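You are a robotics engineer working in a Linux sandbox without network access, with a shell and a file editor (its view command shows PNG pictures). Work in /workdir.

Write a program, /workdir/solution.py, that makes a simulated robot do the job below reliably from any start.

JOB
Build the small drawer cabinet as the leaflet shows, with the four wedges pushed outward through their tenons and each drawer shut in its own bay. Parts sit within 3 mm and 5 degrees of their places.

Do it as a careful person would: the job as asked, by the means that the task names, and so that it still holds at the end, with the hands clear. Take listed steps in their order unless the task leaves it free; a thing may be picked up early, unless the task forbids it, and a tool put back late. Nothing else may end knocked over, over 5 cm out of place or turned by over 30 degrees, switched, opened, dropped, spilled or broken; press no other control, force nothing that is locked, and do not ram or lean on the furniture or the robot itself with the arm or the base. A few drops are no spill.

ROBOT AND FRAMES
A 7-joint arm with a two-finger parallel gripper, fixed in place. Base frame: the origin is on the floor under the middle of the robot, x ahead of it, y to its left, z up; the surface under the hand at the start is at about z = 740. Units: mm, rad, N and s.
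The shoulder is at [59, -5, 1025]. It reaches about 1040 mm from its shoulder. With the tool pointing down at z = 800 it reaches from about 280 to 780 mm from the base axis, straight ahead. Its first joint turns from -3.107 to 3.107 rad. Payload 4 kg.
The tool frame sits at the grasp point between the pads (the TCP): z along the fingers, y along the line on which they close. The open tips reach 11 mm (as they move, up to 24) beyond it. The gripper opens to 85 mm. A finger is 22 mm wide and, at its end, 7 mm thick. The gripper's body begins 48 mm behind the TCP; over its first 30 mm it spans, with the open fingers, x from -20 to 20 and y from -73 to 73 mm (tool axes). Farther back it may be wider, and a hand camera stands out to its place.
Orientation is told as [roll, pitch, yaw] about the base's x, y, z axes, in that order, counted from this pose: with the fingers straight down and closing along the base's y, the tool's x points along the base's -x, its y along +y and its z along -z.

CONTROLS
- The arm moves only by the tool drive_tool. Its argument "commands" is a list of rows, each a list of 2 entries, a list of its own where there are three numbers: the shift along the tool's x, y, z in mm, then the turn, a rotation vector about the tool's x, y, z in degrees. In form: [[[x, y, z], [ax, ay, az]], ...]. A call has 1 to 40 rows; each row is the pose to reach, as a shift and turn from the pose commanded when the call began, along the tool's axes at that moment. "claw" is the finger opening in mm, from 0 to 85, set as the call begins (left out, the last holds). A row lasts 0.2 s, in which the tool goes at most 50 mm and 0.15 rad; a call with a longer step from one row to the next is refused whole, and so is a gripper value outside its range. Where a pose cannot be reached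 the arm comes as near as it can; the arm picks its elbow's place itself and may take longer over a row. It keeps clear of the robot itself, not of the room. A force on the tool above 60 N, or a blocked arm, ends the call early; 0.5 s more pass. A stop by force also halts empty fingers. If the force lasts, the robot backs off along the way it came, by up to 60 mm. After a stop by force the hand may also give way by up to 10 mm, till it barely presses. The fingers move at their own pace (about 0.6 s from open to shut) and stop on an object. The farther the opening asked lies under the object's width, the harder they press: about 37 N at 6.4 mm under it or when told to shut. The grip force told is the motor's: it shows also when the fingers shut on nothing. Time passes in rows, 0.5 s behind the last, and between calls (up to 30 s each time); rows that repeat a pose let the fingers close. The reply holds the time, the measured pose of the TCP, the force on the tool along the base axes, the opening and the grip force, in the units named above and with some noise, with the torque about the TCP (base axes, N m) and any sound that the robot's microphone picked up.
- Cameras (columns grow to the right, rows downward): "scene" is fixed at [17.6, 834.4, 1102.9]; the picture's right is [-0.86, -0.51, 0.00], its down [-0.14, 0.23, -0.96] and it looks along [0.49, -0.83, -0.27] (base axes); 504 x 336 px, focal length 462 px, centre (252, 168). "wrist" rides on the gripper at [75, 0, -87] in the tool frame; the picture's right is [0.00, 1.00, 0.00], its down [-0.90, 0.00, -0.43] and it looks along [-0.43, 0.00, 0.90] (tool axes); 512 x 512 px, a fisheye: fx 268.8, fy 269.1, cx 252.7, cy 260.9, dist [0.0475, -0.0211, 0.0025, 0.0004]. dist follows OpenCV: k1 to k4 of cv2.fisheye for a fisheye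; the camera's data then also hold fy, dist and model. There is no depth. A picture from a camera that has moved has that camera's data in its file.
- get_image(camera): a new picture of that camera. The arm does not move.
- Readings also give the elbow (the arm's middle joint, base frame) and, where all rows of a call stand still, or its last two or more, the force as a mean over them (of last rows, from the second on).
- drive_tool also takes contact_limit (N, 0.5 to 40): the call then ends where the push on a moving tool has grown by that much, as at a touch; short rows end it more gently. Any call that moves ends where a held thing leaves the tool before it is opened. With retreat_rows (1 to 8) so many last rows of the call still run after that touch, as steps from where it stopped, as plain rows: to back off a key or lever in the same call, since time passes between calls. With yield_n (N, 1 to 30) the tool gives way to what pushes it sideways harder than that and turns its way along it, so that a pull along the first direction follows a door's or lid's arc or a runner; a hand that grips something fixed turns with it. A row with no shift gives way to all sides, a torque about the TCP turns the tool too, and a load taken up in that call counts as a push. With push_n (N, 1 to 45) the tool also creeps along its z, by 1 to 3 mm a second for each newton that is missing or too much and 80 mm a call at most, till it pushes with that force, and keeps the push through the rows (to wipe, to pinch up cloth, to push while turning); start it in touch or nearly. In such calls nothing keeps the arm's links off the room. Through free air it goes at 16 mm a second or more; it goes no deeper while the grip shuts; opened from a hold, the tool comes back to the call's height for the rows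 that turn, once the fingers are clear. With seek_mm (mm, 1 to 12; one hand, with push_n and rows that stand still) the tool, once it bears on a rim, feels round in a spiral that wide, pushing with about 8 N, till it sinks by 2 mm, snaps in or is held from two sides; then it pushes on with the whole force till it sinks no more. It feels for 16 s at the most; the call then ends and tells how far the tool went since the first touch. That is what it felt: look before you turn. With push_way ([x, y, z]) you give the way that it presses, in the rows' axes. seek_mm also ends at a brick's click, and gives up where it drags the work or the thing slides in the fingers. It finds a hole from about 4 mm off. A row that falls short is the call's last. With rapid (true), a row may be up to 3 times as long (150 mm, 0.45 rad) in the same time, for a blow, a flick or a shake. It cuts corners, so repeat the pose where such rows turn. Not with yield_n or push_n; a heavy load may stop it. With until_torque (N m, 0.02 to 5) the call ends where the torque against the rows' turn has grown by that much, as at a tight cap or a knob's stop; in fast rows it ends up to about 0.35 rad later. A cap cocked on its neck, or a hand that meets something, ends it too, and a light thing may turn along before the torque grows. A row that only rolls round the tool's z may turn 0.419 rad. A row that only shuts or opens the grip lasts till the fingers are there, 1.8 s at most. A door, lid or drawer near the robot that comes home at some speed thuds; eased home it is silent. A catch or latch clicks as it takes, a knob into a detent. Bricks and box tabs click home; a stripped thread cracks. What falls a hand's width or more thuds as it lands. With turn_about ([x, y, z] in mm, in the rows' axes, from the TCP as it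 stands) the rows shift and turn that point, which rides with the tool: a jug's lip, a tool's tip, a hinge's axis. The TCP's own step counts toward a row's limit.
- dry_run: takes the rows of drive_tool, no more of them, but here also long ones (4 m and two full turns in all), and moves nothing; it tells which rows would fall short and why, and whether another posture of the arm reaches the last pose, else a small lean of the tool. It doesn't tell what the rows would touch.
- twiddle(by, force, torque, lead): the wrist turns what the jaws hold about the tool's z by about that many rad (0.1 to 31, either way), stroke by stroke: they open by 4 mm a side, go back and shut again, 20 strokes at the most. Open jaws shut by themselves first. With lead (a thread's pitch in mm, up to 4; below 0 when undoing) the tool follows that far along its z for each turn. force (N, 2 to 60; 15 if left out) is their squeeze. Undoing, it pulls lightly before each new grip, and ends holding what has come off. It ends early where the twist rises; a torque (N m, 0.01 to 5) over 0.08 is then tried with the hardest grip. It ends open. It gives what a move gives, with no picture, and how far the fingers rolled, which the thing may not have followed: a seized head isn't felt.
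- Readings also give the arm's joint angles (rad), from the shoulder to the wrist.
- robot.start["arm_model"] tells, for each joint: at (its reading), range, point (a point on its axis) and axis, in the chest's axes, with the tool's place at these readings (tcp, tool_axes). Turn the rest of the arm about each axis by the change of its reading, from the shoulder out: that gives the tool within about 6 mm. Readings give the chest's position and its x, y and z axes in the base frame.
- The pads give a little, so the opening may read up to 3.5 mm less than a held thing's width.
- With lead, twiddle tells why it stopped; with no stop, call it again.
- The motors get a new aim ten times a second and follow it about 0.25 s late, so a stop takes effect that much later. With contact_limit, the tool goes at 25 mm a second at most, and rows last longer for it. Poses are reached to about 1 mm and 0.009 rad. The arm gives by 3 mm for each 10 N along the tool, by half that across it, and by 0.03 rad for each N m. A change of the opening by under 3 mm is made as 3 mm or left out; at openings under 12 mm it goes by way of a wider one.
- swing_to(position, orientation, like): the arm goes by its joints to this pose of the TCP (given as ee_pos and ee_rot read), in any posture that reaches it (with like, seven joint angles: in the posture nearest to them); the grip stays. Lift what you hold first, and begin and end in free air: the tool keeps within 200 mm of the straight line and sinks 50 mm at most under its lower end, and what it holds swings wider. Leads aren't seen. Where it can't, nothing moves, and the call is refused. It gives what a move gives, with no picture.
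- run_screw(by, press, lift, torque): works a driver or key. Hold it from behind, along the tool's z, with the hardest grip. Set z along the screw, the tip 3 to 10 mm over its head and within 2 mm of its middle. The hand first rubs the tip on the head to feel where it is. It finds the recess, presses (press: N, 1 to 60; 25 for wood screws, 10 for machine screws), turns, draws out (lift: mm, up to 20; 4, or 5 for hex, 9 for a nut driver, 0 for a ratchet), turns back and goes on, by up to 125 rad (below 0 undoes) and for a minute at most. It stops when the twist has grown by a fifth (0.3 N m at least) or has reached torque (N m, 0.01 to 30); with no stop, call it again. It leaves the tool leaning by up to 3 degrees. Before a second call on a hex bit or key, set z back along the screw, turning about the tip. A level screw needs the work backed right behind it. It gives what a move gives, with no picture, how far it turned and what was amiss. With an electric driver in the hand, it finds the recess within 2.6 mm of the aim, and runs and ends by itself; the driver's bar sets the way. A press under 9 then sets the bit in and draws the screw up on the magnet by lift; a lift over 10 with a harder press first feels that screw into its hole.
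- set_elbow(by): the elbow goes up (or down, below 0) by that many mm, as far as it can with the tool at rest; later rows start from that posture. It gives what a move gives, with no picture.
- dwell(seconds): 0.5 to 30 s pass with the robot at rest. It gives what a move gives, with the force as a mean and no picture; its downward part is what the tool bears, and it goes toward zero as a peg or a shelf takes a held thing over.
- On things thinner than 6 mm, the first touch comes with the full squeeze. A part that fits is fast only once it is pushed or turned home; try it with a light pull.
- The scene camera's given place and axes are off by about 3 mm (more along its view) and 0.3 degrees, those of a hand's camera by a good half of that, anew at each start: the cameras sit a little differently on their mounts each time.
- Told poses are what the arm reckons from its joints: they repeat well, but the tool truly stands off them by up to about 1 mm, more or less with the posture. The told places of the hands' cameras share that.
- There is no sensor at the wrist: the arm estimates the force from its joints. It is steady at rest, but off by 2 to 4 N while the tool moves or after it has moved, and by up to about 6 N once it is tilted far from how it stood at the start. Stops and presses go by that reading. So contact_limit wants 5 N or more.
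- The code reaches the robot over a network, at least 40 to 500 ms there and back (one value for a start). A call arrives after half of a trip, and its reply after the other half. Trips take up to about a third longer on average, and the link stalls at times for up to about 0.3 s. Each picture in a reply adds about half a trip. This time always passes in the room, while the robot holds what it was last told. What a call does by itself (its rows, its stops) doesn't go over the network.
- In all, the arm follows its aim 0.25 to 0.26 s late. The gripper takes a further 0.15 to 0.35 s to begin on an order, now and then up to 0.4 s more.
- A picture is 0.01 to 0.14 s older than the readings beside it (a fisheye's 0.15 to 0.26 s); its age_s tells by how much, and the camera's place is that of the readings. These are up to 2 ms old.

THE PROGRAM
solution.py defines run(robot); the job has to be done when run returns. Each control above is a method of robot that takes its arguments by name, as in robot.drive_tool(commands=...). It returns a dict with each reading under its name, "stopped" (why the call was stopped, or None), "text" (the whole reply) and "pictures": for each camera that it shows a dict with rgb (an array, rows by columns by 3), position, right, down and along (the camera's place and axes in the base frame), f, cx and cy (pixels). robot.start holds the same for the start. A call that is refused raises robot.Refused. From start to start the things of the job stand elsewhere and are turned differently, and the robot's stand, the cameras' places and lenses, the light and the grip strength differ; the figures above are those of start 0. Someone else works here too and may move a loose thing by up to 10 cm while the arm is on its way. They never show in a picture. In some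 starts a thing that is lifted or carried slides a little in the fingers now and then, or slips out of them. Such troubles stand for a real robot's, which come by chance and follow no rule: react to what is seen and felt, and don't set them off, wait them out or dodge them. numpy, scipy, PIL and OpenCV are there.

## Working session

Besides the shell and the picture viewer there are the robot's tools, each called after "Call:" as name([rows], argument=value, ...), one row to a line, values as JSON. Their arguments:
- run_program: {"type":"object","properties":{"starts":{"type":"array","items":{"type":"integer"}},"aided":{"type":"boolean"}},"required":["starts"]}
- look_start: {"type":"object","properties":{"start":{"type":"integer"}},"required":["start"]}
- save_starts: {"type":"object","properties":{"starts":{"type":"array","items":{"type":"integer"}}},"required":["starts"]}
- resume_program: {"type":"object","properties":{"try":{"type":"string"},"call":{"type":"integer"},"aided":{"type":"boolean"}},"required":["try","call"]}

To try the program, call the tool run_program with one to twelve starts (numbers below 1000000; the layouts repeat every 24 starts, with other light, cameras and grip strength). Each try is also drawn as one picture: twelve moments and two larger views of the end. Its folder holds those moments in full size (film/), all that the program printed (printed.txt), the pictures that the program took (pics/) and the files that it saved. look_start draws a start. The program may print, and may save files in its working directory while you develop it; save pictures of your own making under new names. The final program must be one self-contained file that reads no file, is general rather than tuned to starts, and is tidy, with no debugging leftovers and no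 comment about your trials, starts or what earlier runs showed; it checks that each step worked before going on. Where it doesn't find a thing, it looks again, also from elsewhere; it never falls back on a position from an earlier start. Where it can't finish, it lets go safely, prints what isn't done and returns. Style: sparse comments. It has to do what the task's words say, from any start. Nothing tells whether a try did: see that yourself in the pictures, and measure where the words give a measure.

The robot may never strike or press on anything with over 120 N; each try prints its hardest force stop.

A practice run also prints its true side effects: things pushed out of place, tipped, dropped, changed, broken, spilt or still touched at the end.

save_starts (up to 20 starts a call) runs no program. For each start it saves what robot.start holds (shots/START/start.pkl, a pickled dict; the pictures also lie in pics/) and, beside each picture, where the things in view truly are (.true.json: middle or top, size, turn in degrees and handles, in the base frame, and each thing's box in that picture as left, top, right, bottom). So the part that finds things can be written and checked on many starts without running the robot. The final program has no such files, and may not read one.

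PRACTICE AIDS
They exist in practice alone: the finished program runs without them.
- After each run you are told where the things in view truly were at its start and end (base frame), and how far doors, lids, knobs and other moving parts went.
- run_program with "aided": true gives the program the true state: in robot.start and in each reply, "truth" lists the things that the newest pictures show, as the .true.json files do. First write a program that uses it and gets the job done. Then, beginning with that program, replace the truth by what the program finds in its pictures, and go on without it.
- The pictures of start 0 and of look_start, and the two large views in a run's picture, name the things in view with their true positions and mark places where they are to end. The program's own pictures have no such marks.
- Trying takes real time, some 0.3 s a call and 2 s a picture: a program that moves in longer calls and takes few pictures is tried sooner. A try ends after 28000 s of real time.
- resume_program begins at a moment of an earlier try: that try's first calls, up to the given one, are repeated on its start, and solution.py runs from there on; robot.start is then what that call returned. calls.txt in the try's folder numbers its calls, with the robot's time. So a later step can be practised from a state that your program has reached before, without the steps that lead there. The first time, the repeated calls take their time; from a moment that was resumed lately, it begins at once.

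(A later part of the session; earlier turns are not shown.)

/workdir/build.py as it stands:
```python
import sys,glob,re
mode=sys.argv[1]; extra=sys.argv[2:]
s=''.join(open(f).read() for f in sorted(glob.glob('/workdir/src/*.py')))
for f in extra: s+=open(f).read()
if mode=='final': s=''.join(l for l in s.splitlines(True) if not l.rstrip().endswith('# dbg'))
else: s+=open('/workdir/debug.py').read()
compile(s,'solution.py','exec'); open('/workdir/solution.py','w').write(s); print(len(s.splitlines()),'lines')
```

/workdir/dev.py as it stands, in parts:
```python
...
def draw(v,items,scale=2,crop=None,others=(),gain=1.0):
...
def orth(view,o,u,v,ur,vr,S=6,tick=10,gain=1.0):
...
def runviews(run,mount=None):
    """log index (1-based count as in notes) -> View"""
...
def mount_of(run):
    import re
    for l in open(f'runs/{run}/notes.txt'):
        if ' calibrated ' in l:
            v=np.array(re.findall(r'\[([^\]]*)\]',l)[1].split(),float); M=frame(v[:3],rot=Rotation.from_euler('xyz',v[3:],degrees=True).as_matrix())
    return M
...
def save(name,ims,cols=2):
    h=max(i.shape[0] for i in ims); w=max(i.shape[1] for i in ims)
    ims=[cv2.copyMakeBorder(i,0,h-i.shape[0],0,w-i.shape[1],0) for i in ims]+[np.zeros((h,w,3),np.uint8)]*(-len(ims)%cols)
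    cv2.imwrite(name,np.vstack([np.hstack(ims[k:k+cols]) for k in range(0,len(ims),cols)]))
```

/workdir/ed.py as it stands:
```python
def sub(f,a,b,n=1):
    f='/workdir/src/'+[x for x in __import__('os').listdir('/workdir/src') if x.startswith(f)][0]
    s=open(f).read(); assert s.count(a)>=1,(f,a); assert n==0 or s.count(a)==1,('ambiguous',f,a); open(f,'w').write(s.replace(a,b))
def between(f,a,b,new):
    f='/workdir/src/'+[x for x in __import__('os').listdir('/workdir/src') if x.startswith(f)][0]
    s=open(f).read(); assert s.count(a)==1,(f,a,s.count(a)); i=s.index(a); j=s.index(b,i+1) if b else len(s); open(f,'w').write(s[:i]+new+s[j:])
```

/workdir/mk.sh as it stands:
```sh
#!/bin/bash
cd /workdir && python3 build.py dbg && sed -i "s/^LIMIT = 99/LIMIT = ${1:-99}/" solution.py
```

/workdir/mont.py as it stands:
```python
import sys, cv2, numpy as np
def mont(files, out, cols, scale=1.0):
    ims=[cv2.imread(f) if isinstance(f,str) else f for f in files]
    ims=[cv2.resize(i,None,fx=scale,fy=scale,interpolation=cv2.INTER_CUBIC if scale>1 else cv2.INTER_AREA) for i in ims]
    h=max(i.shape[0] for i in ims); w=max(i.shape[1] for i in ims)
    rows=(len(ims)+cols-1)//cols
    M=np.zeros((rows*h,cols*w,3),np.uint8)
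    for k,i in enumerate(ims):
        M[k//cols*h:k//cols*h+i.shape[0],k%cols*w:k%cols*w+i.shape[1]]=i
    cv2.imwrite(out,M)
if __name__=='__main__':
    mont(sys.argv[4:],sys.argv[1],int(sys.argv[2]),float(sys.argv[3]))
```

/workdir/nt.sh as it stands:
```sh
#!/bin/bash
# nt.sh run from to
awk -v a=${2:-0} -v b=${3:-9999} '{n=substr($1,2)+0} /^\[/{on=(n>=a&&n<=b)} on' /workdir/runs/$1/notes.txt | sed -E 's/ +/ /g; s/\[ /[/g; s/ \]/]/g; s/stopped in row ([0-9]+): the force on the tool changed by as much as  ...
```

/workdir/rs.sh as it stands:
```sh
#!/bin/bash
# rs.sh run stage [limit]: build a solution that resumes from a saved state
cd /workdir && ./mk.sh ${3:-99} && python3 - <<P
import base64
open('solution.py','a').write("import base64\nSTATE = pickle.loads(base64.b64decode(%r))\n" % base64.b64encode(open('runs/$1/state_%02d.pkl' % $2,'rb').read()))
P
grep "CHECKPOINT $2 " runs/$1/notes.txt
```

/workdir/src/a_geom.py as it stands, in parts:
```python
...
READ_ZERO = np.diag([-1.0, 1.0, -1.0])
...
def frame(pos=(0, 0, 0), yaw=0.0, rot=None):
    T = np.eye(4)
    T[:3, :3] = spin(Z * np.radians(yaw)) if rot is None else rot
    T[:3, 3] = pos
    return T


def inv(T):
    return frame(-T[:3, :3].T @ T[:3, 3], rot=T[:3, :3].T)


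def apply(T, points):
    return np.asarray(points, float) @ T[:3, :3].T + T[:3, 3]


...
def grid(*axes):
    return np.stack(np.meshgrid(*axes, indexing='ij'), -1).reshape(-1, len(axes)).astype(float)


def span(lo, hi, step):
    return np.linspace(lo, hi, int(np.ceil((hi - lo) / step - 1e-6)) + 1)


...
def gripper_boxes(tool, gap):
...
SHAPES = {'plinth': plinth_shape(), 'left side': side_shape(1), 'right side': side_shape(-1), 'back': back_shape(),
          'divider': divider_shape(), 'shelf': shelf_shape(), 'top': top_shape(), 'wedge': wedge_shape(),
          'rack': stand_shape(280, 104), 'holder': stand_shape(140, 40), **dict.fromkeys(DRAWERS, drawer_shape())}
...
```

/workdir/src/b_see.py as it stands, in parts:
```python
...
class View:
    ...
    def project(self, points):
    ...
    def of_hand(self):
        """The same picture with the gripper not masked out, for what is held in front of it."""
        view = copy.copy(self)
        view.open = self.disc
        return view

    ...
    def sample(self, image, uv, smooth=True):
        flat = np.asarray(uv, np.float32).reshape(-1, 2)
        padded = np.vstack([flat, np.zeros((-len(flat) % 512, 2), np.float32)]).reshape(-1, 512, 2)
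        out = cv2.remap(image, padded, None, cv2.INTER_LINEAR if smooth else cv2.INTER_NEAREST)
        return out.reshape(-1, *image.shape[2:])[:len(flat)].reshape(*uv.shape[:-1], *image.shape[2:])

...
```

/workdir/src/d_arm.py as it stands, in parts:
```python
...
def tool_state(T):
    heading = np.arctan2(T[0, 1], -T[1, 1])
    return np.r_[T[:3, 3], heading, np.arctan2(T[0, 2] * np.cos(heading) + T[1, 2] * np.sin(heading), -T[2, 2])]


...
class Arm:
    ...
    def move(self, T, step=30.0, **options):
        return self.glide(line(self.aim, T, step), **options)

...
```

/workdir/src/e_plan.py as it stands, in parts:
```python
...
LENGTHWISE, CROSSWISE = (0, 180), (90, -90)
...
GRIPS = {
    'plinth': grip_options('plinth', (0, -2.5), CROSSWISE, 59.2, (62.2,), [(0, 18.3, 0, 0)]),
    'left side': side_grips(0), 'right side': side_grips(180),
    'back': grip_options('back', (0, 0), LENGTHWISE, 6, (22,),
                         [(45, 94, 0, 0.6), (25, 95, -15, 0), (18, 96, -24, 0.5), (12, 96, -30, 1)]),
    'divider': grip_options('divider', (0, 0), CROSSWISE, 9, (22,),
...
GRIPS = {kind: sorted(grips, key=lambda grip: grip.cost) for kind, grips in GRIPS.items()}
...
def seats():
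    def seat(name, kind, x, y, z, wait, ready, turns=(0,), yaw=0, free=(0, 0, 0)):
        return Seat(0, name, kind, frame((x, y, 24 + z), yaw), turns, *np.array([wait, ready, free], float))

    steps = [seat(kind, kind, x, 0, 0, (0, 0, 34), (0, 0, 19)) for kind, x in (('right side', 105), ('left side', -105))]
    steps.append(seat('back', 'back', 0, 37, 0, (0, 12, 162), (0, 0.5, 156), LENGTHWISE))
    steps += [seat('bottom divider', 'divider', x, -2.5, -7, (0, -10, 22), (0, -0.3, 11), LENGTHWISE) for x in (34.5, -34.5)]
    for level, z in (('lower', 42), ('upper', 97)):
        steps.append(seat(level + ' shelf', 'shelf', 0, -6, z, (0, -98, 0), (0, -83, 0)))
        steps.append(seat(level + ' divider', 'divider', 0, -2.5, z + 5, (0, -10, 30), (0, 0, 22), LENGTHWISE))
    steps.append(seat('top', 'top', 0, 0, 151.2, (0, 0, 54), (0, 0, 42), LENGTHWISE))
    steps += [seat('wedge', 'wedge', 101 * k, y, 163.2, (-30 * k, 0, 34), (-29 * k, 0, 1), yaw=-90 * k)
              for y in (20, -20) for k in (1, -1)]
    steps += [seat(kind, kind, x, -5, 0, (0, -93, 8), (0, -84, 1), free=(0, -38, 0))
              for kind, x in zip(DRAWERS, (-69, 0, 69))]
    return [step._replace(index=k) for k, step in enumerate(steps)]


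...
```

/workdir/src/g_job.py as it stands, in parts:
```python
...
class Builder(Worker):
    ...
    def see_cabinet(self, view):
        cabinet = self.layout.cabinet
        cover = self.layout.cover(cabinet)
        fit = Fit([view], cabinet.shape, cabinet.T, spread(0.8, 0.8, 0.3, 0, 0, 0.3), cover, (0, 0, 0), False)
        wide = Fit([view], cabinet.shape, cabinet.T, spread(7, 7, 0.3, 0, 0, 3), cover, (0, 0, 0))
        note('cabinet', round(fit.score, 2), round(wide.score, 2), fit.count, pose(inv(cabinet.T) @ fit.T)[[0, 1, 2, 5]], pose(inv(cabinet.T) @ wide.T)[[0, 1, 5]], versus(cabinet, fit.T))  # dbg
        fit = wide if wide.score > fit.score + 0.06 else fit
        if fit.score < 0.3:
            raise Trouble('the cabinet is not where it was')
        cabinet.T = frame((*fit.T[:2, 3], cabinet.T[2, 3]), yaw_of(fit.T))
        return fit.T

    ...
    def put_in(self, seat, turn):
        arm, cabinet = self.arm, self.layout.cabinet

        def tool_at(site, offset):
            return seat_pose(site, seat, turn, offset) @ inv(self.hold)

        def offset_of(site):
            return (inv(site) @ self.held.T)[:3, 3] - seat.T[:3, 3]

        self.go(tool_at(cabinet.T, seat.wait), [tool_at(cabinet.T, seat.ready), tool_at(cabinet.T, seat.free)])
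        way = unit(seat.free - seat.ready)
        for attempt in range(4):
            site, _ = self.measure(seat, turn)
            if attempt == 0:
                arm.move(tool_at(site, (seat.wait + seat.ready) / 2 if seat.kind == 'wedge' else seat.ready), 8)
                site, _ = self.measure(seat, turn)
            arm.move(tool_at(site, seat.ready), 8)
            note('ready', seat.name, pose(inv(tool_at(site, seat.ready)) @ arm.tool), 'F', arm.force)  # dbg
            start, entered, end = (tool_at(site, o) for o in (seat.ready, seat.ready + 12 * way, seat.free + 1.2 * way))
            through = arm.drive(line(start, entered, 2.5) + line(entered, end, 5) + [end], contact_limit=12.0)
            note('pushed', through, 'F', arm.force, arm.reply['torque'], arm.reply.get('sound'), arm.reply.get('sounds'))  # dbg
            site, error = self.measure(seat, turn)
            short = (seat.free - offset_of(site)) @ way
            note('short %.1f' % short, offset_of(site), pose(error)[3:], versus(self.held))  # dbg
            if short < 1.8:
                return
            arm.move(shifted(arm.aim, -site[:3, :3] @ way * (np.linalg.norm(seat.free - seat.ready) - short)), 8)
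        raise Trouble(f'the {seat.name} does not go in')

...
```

```bash
cd /workdir && ./nt.sh 016_start1 193 | grep -v 'follow wedge' | head -8; cat > tmp/t2.py <<'E'
from dev import *
run='016_start2'
L=pickle.load(open(f'runs/{run}/log.pkl','rb'))
for k in range(84,96):
    n,kw,d=L[k-1]
    if 'ee_pos' in d: tool=frame(d['ee_pos'],rot=Rotation.from_euler('xyz',d['ee_rot']).as_matrix()@READ_ZERO)
    ts=[t for t in d.get('truth',[]) if t['name']=='brown divider']
    t=min(ts,key=lambda t:np.linalg.norm(t['centre']-tool[:3,3])) if ts else None
    print(k,n,d.get('clock'),d.get('finger_gap'),d.get('grasp_force'),t and (apply(inv(tool),t['centre']),t['yaw'],t['tilt']))
print(t)
ims=[]
run='016_start1'; V,L=runviews(run,mount_of(run)); print(list(V)[-3:]); ims.append(draw(V[list(V)[-1]],[],1))
run='016_start5'; V,L=runviews(run,mount_of(run)); print(list(V)[-3:]); ims.append(draw(V[list(V)[-1]],[],1))
run='016_start2'; V,L=runviews(run,mount_of(run)); 
g=[g for g in GRIPS['divider'] if abs(tool_state(g.T)[4]-0.58)<0.01 and g.T[1,3]<-24][0]
v=V[90]; ims.append(draw(v.of_hand(),[(SHAPES['divider'],v.tool@inv(g.T))],2,crop=256,others=gripper_boxes(v.tool,v.gap),gain=1.3))
save('tmp/o.png',ims,3)
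E
./r tmp/t2.py
```

```text
[194 369] follow top 0.94 246 [-0.31 0.04 0 0 0 -0.04] err [0.4 -0.9 -1.8] -0 t0
[194 369] == top [-8.25 0 42.72 0 0.52] 28 0
[196 372] follow top 0.91 136 [0.94 0.47 0 0 0 0.07] err [1.4 -1.2 -1.8] -0 t0
[198 377] gripped top gap 12.0 off [-0.4 -0.4 -0.37 0.16 0.08 -0.08] F [-3.1 -1.1 1.2]
[201 385] held top 0.94 0.95 138 [0.13 0.32 0.88 0.2 -0.15 -0.11] [0.12 0.33 1.06 0.19 -0.04 -0.12] err [0.5 -0.5 -1.6] -0 t0 nominal err [-0.1 -0.2 -2.4] -0 t0
[201 385] cabinet 0.0 0.0 0 [0 0 0 0.] [0 0 0.] err [0.1 1.1 -1.8] 0 t0
[201 385] Traceback (most recent call last):
 try: plain_run(REC)
84 drive_tool 195.4 22.0 0.0 (array([-12.3 ,   1.72,  68.85]), -45.0, 0)
85 get_image None None None (array([-12.3 ,   1.72,  68.85]), -45.0, 0)
86 drive_tool 198.8 22.0 0.2 (array([11.17,  1.37, 30.66]), -45.0, 0)
87 drive_tool 200.6 8.7 20.3 (array([10.63,  0.66, 30.19]), -45.0, 0)
88 drive_tool 203.1 8.7 20.9 (array([10.7 ,  0.17, 30.47]), -45.0, 0)
89 drive_tool 209.6 9.3 20.3 (array([ 9.09,  0.24, 32.28]), -45.0, 4)
90 get_image None None None (array([ 9.09,  0.24, 32.28]), -45.0, 4)
91 drive_tool 212.0 9.3 20.9 (array([ 8.34,  0.52, 32.51]), -45.0, 4)
92 get_image None None None (array([ 8.34,  0.52, 32.51]), -45.0, 4)
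93 drive_tool 214.1 9.3 20.8 (array([ 8.84,  0.58, 31.88]), -45.0, 4)
94 drive_tool 216.1 8.7 21.3 (array([ 8.83,  0.8 , 32.12]), -45.0, 5)
95 get_image None None None (array([ 8.83,  0.8 , 32.12]), -45.0, 5)
{'name': 'brown divider', 'centre': [554.0, 251.0, 786.0], 'size': [9.0, 72.0, 49.0], 'yaw': -45.0, 'tilt': 5, 'foot_top_z': [758.0, 813.0]}
[194, 196, 201]
[178, 180, 185]
```

View /workdir/tmp/o.png

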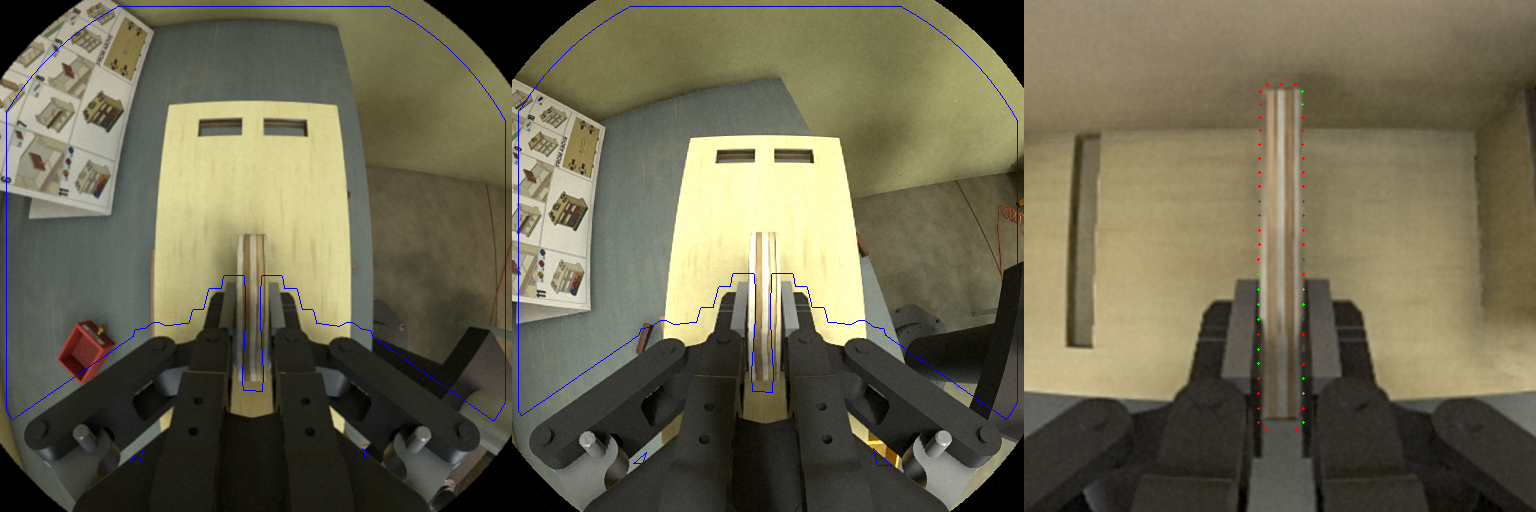

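```bash
cd /workdir && cat > tmp/t2.py <<'E'
from dev import *
import re
g=[g for g in GRIPS['divider'] if abs(tool_state(g.T)[4]-0.58)<0.01 and g.T[1,3]<-24][0]
ims=[]
for run in ('016_start1','016_start5','016_start6','016_start2'):
    V,L=runviews(run,mount_of(run)); on=False; seen=0
    for l in open(f'runs/{run}/notes.txt'):
        if '==' in l: on='bottom divider' in l and '-24.98' in l; seen=0
        if on and 'held' in l and not seen:
            seen=1; v=V[int(l[1:].split()[0])]; T=v.tool@inv(g.T)
            im=orth(v,apply(T,(0,0,49)),T[:3,0],-T[:3,1],(-9,9),(-42,42),S=9,tick=1000,gain=1.3); ims.append(im)
            xs=np.arange(-6,6.01,0.4); pts=apply(T,grid(xs,span(0,30,1),[49])); pr=v.sample(v.tones,v.project(pts))[:,0].reshape(len(xs),-1).mean(1)
            print(run,np.round(pr/pr.mean()*10).astype(int)*1)
save('tmp/o.png',ims,len(ims))
E
./r tmp/t2.py
```

```text
016_start1 [ 9  9  9 10 10 11 12 11 11 11 11 11 12 13 13 13 11  9  8  8  9 10 12 11  9  8  8  8  8  8  8]
016_start1 [ 8  8  9  9 10 12 12 11 11 11 11 11 12 13 13 13 11  9  8  8  9 10 12 11  9  8  8  8  8  8  8]
016_start5 [ 9  9  9  9  9  9 10 10 11 11 11 11 11 11 11 13 13 13 11  8  8  9  8 10 12 12 10  8  8  8  8]
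016_start5 [ 9  9  9  9  9  9  9 10 11 11 11 11 11 11 11 13 13 13 11  9  9  9  9 10 12 12 10  9  8  8  8]
016_start6 [ 8  8  9  9  9  9 10 11 11 11 11 11 11 12 12 13 13 12 10  9  9  9 10 11 11 10  9  8  8  8  8]
016_start6 [ 8  8  8  8  8  9  9 10 11 11 11 11 11 12 12 13 13 12 10  9  9  9 11 12 12 11  9  8  8  8  8]
016_start2 [ 9  8  9  9  9  9 10 11 11 12 12 11 11 12 14 14 13 11  9  9  9  9 11 12 10  9  8  8  8  8  8]
```

View /workdir/tmp/o.png

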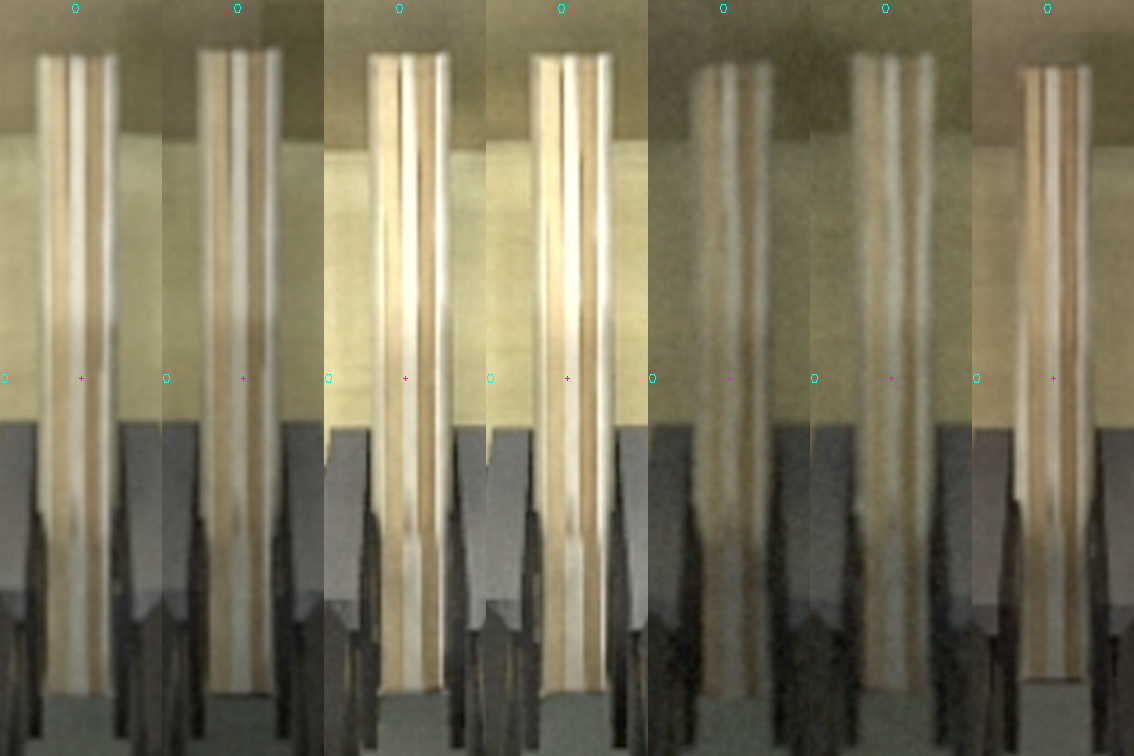

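```bash
cd /workdir && python3 - <<'E'
from ed import *
sub('e',"0, 0, 151.2, (0, 0, 54), (0, 0, 42), LENGTHWISE)","0, 0, 151.2, (0, -105, 56), (0, 0, 43), LENGTHWISE)")
sub('g','''        fit = wide if wide.score > fit.score + 0.06 else fit
''','''        fit = wide if wide.score > fit.score + 0.06 else fit
        if fit.count < 60:
            return cabinet.T
''')
sub('g','''                arm.move(tool_at(site, (seat.wait + seat.ready) / 2 if seat.kind == 'wedge' else seat.ready), 8)
''','''                arm.move(tool_at(site, (seat.wait + seat.ready) / 2 if seat.kind == 'wedge' else seat.ready), 14)
''')
E
./rs.sh 016_start1 9
```

```text
1678 lines
[192 365] CHECKPOINT 9 calls 191
```

```bash
cd /workdir && ./mk.sh
```

```text
1678 lines
```

Call:
run_program(starts=[1,5,8,9,10,11], aided=true)

```text
start 1: the program ran to its end; ended at 558 s after 268 calls; force stops 0; side effects: kc wedge1 is still touched; picture: runs/017_start1/film.png
truly, at the start (base frame, mm): cabinet plinth middle [546.0, 126.0, 752.0], turned -44.0 degrees; left cabinet side middle [277.0, 464.0, 850.0], turned -45.0 degrees; right cabinet side middle [312.0, 429.0, 850.0], turned -45.0 degrees; white back panel middle [620.0, 224.0, 822.0], turned -45.0 degrees; brown divider middle [349.0, 392.0, 775.0], turned -45.0 degrees; brown divider middle [380.0, 361.0, 775.0], turned -45.0 degrees; brown divider middle [411.0, 330.0, 775.0], turned -45.0 degrees; brown divider middle [443.0, 298.0, 775.0], turned -45.0 degrees; lipped shelf middle [685.0, -150.0, 751.0], turned -40.0 degrees; lipped shelf middle [736.0, -54.0, 751.0], turned -45.0 degrees; crested top board middle [833.0, 27.0, 769.0], turned -45.0 degrees; dark wedge middle [388.0, 212.0,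 748.0], turned 125.0 degrees; dark wedge middle [443.0, 83.0, 748.0], turned -60.0 degrees; dark wedge middle [479.0, 14.0, 748.0], turned 48.0 degrees; dark wedge middle [560.0, -66.0, 748.0], turned -145.0 degrees; blue drawer middle [176.0, 436.0, 760.0], turned -134.0 degrees
truly, at the end (base frame, mm): cabinet plinth middle [546.0, 126.0, 752.0], turned -44.0 degrees; left cabinet side middle [471.0, 199.0, 851.0], turned -44.0 degrees; right cabinet side middle [622.0, 53.0, 851.0], turned -44.0 degrees; brown divider middle [545.0, 125.0, 891.0], turned -44.0 degrees; brown divider middle [545.0, 125.0, 836.0], turned -44.0 degrees; brown divider middle [520.0, 149.0, 781.0], turned -44.0 degrees; brown divider middle [569.0, 100.0, 781.0], turned -44.0 degrees; lipped shelf middle [543.0, 123.0, 873.0], turned -44.0 degrees; lipped shelf middle [543.0, 123.0, 818.0], turned -44.0 degrees; crested top board middle [547.0, 126.0, 945.0], turned -44.0 degrees; dark wedge middle [488.0, 211.0, 936.0], turned 136.0 degrees; dark wedge middle [443.0, 82.0, 808.0], turned -61.0 degrees; dark wedge middle [603.0, 43.0, 936.0], turned -45.0 degrees; blue drawer middle [176.0, 436.0, 760.0], turned -134.0 degrees; red drawer middle [657.0, 376.0, 760.0], turned 8.0 degrees; yellow drawer middle [283.0, 228.0, 760.0], turned -46.0 degrees
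^^^^^^^^^^^^^^^^^^^^^^^^^^^
  File "solution.py", line 1203, in go
    raise Trouble('the arm finds no way')
<run_path>.Trouble: the arm finds no way

start 5: the program ran to its end; ended at 198 s after 86 calls; force stops 0; side effects: kc back is still touched; picture: runs/017_start5/film.png
truly, at the start (base frame, mm): cabinet plinth middle [583.0, 243.0, 752.0], turned -61.0 degrees; left cabinet side middle [313.0, 570.0, 850.0], turned -45.0 degrees; right cabinet side middle [348.0, 535.0, 850.0], turned -45.0 degrees; white back panel middle [655.0, 330.0, 822.0], turned -45.0 degrees; brown divider middle [385.0, 498.0, 775.0], turned -45.0 degrees; brown divider middle [416.0, 467.0, 775.0], turned -45.0 degrees; brown divider middle [447.0, 436.0, 775.0], turned -45.0 degrees; brown divider middle [478.0, 404.0, 775.0], turned -45.0 degrees; lipped shelf middle [703.0, -20.0, 751.0], turned -45.0 degrees; lipped shelf middle [769.0, 52.0, 751.0], turned -45.0 degrees; crested top board middle [899.0, 91.0, 769.0], turned -42.0 degrees; dark wedge middle [524.0, 44.0, 748.0], turned -38.0 degrees; dark wedge middle [502.0, 123.0, 748.0], turned -68.0 degrees; dark wedge middle [430.0, 218.0, 748.0], turned -113.0 degrees; blue drawer middle [191.0, 566.0, 760.0], turned 49.0 degrees; red drawer middle [256.0, 440.0, 760.0], turned -101.0 degrees
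truly, at the end (base frame, mm): cabinet plinth middle [583.0, 243.0, 752.0], turned -61.0 degrees; left cabinet side middle [529.0, 340.0, 851.0], turned -61.0 degrees; right cabinet side middle [635.0, 151.0, 850.0], turned -61.0 degrees; white back panel middle [622.0, 257.0, 1021.0], turned -62.0 degrees; brown divider middle [385.0, 498.0, 775.0], turned -45.0 degrees; brown divider middle [416.0, 467.0, 775.0], turned -45.0 degrees; brown divider middle [447.0, 436.0, 775.0], turned -45.0 degrees; brown divider middle [478.0, 404.0, 775.0], turned -45.0 degrees; lipped shelf middle [703.0, -20.0, 751.0], turned -45.0 degrees; lipped shelf middle [769.0, 52.0, 751.0], turned -45.0 degrees; crested top board middle [899.0, 91.0, 769.0], turned -42.0 degrees; dark wedge middle [730.0, 338.0, 748.0], turned 102.0 degrees; dark wedge middle [524.0, 44.0, 748.0], turned -38.0 degrees; dark wedge middle [502.0, 123.0, 748.0], turned -68.0 degrees; dark wedge middle [430.0, 218.0, 748.0], turned -113.0 degrees; blue drawer middle [191.0, 566.0, 760.0], turned 49.0 degrees
^^^^^^^^^
  File "solution.py", line 1556, in put_in
    raise Trouble(f'the {seat.name} does not go in')
<run_path>.Trouble: the back does not go in

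start 8: the program ran to its end; ended at 208 s after 94 calls; force stops 0; side effects: none; picture: runs/017_start8/film.png
truly, at the start (base frame, mm): cabinet plinth middle [568.0, 248.0, 752.0], turned -47.0 degrees; left cabinet side middle [312.0, 570.0, 850.0], turned -45.0 degrees; right cabinet side middle [348.0, 535.0, 850.0], turned -45.0 degrees; white back panel middle [655.0, 330.0, 822.0], turned -45.0 degrees; brown divider middle [385.0, 498.0, 775.0], turned -45.0 degrees; brown divider middle [416.0, 467.0, 775.0], turned -45.0 degrees; brown divider middle [447.0, 436.0, 775.0], turned -45.0 degrees; brown divider middle [478.0, 405.0, 775.0], turned -45.0 degrees; lipped shelf middle [693.0, -12.0, 751.0], turned -49.0 degrees; lipped shelf middle [775.0, 62.0, 751.0], turned -41.0 degrees; crested top board middle [886.0, 170.0, 769.0], turned -62.0 degrees; dark wedge middle [423.0, 253.0, 748.0], turned -149.0 degrees; dark wedge middle [621.0, -47.0, 748.0], turned 115.0 degrees; dark wedge middle [541.0, 139.0, 748.0], turned 99.0 degrees; dark wedge middle [498.0, 93.0, 748.0], turned -53.0 degrees; blue drawer middle [169.0, 549.0, 760.0], turned -114.0 degrees
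truly, at the end (base frame, mm): cabinet plinth middle [568.0, 248.0, 752.0], turned -47.0 degrees; left cabinet side middle [496.0, 324.0, 850.0], turned -47.0 degrees; right cabinet side middle [640.0, 172.0, 850.0], turned -47.0 degrees; white back panel middle [594.0, 274.0, 840.0], turned -47.0 degrees; brown divider middle [385.0, 498.0, 775.0], turned -45.0 degrees; brown divider middle [416.0, 467.0, 775.0], turned -45.0 degrees; brown divider middle [447.0, 436.0, 775.0], turned -45.0 degrees; brown divider middle [478.0, 405.0, 775.0], turned -45.0 degrees; lipped shelf middle [693.0, -12.0, 751.0], turned -49.0 degrees; lipped shelf middle [775.0, 62.0, 751.0], turned -41.0 degrees; crested top board middle [886.0, 170.0, 769.0], turned -62.0 degrees; dark wedge middle [423.0, 255.0, 748.0], turned -45.0 degrees; dark wedge middle [621.0, -47.0, 748.0], turned 115.0 degrees; dark wedge middle [541.0, 139.0, 748.0], turned 99.0 degrees; dark wedge middle [498.0, 93.0, 748.0], turned -53.0 degrees; blue drawer middle [169.0, 549.0, 760.0], turned -114.0 degrees
~~~~^^^^^^^^^^^^^
  File "solution.py", line 1375, in take
    raise Trouble(f'the {thing.kind} has moved')
<run_path>.Trouble: the divider has moved

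start 9: the program ran to its end; ended at 618 s after 296 calls; force stops 0; side effects: none; picture: runs/017_start9/film.png
truly, at the start (base frame, mm): cabinet plinth middle [506.0, 314.0, 752.0], turned -44.0 degrees; left cabinet side middle [242.0, 641.0, 850.0], turned -45.0 degrees; right cabinet side middle [277.0, 605.0, 850.0], turned -45.0 degrees; white back panel middle [585.0, 401.0, 822.0], turned -45.0 degrees; brown divider middle [314.0, 569.0, 775.0], turned -45.0 degrees; brown divider middle [345.0, 537.0, 775.0], turned -45.0 degrees; brown divider middle [376.0, 506.0, 775.0], turned -45.0 degrees; brown divider middle [407.0, 475.0, 775.0], turned -45.0 degrees; lipped shelf middle [626.0, 35.0, 751.0], turned -34.0 degrees; lipped shelf middle [714.0, 130.0, 751.0], turned -40.0 degrees; crested top board middle [776.0, 244.0, 769.0], turned -46.0 degrees; dark wedge middle [171.0, 523.0, 748.0], turned -133.0 degrees; dark wedge middle [480.0, 189.0, 748.0], turned 85.0 degrees; dark wedge middle [203.0, 430.0, 748.0], turned 81.0 degrees; dark wedge middle [420.0, 269.0, 748.0], turned 100.0 degrees; blue drawer middle [405.0, 692.0, 760.0], turned 4.0 degrees
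truly, at the end (base frame, mm): cabinet plinth middle [509.0, 317.0, 752.0], turned -47.0 degrees; left cabinet side middle [436.0, 394.0, 850.0], turned -47.0 degrees; right cabinet side middle [581.0, 241.0, 850.0], turned -47.0 degrees; brown divider middle [506.0, 315.0, 891.0], turned -46.0 degrees; brown divider middle [506.0, 315.0, 836.0], turned -46.0 degrees; brown divider middle [531.0, 290.0, 781.0], turned -47.0 degrees; lipped shelf middle [504.0, 313.0, 872.0], turned -46.0 degrees; lipped shelf middle [504.0, 313.0, 817.0], turned -46.0 degrees; crested top board middle [508.0, 317.0, 945.0], turned -47.0 degrees; dark wedge middle [424.0, 377.0, 936.0], turned 133.0 degrees; dark wedge middle [454.0, 404.0, 936.0], turned 133.0 degrees; dark wedge middle [564.0, 230.0, 936.0], turned -46.0 degrees; dark wedge middle [592.0, 258.0, 936.0], turned -46.0 degrees; blue drawer middle [417.0, 326.0, 784.0], turned -45.0 degrees; red drawer middle [100.0, 571.0, 760.0], turned 144.0 degrees; yellow drawer middle [285.0, 346.0, 760.0], turned 145.0 degrees
^^^^^^^^^^^^^^^^^^^^^^^^^^^
  File "solution.py", line 1203, in go
    raise Trouble('the arm finds no way')
<run_path>.Trouble: the arm finds no way

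start 10: the program ran to its end; ended at 197 s after 89 calls; force stops 0; side effects: kc back is still touched; picture: runs/017_start10/film.png
truly, at the start (base frame, mm): cabinet plinth middle [601.0, 216.0, 752.0], turned -42.0 degrees; left cabinet side middle [348.0, 535.0, 850.0], turned -45.0 degrees; right cabinet side middle [383.0, 499.0, 850.0], turned -45.0 degrees; white back panel middle [691.0, 295.0, 822.0], turned -45.0 degrees; brown divider middle [420.0, 463.0, 775.0], turned -45.0 degrees; brown divider middle [451.0, 431.0, 775.0], turned -45.0 degrees; brown divider middle [482.0, 400.0, 775.0], turned -45.0 degrees; brown divider middle [513.0, 369.0, 775.0], turned -45.0 degrees; lipped shelf middle [730.0, -60.0, 751.0], turned -45.0 degrees; lipped shelf middle [802.0, 3.0, 751.0], turned -46.0 degrees; crested top board middle [945.0, 45.0, 769.0], turned -48.0 degrees; dark wedge middle [540.0, 130.0, 748.0], turned 165.0 degrees; dark wedge middle [549.0, 45.0, 748.0], turned -36.0 degrees; dark wedge middle [773.0, 144.0, 748.0], turned -41.0 degrees; dark wedge middle [441.0, 164.0, 748.0], turned 56.0 degrees; blue drawer middle [221.0, 450.0, 760.0], turned -34.0 degrees
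truly, at the end (base frame, mm): cabinet plinth middle [605.0, 217.0, 752.0], turned -43.0 degrees; left cabinet side middle [522.0, 295.0, 851.0], turned -43.0 degrees; right cabinet side middle [689.0, 137.0, 851.0], turned -43.0 degrees; white back panel middle [637.0, 238.0, 899.0], turned -43.0 degrees; brown divider middle [420.0, 463.0, 775.0], turned -45.0 degrees; brown divider middle [451.0, 431.0, 775.0], turned -45.0 degrees; brown divider middle [482.0, 400.0, 775.0], turned -45.0 degrees; brown divider middle [513.0, 369.0, 775.0], turned -45.0 degrees; lipped shelf middle [730.0, -60.0, 751.0], turned -45.0 degrees; lipped shelf middle [802.0, 3.0, 751.0], turned -46.0 degrees; crested top board middle [945.0, 45.0, 769.0], turned -48.0 degrees; dark wedge middle [540.0, 130.0, 748.0], turned 165.0 degrees; dark wedge middle [549.0, 45.0, 748.0], turned -36.0 degrees; dark wedge middle [617.0, 62.0, 748.0], turned 135.0 degrees; dark wedge middle [441.0, 164.0, 748.0], turned 56.0 degrees; blue drawer middle [221.0, 450.0, 760.0], turned -34.0 degrees
ile "solution.py", line 1518, in see_cabinet
    raise Trouble('the cabinet is not where it was')
<run_path>.Trouble: the cabinet is not where it was

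start 11: the program ran to its end; ended at 250 s after 128 calls; force stops 0; side effects: none; picture: runs/017_start11/film.png
truly, at the start (base frame, mm): cabinet plinth middle [571.0, 267.0, 752.0], turned -46.0 degrees; left cabinet side middle [312.0, 570.0, 850.0], turned -45.0 degrees; right cabinet side middle [348.0, 535.0, 850.0], turned -45.0 degrees; white back panel middle [655.0, 330.0, 822.0], turned -45.0 degrees; brown divider middle [385.0, 498.0, 775.0], turned -45.0 degrees; brown divider middle [416.0, 467.0, 775.0], turned -45.0 degrees; brown divider middle [447.0, 436.0, 775.0], turned -45.0 degrees; brown divider middle [478.0, 405.0, 775.0], turned -45.0 degrees; lipped shelf middle [701.0, -39.0, 751.0], turned -37.0 degrees; lipped shelf middle [782.0, 59.0, 751.0], turned -46.0 degrees; crested top board middle [935.0, 105.0, 769.0], turned 137.0 degrees; dark wedge middle [329.0, 404.0, 748.0], turned -156.0 degrees; dark wedge middle [611.0, 85.0, 748.0], turned -175.0 degrees; dark wedge middle [498.0, 186.0, 748.0], turned 47.0 degrees; blue drawer middle [185.0, 510.0, 760.0], turned -38.0 degrees; red drawer middle [564.0, 524.0, 760.0], turned -24.0 degrees
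truly, at the end (base frame, mm): cabinet plinth middle [571.0, 267.0, 752.0], turned -46.0 degrees; left cabinet side middle [498.0, 343.0, 850.0], turned -46.0 degrees; right cabinet side middle [644.0, 192.0, 850.0], turned -46.0 degrees; white back panel middle [598.0, 293.0, 840.0], turned -46.0 degrees; brown divider middle [385.0, 498.0, 775.0], turned -45.0 degrees; brown divider middle [545.0, 290.0, 781.0], turned -46.0 degrees; brown divider middle [593.0, 240.0, 781.0], turned -46.0 degrees; brown divider middle [478.0, 405.0, 775.0], turned -45.0 degrees; lipped shelf middle [701.0, -39.0, 751.0], turned -37.0 degrees; lipped shelf middle [568.0, 264.0, 817.0], turned -46.0 degrees; crested top board middle [935.0, 105.0, 769.0], turned 137.0 degrees; dark wedge middle [329.0, 404.0, 748.0], turned -156.0 degrees; dark wedge middle [611.0, 85.0, 748.0], turned -175.0 degrees; dark wedge middle [753.0, 310.0, 748.0], turned -150.0 degrees; dark wedge middle [498.0, 186.0, 748.0], turned 47.0 degrees; blue drawer middle [185.0, 510.0, 760.0], turned -38.0 degrees
.py", line 1378, in take
    raise Trouble(f'something is in the way of the {thing.kind}')
<run_path>.Trouble: something is in the way of the divider
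```

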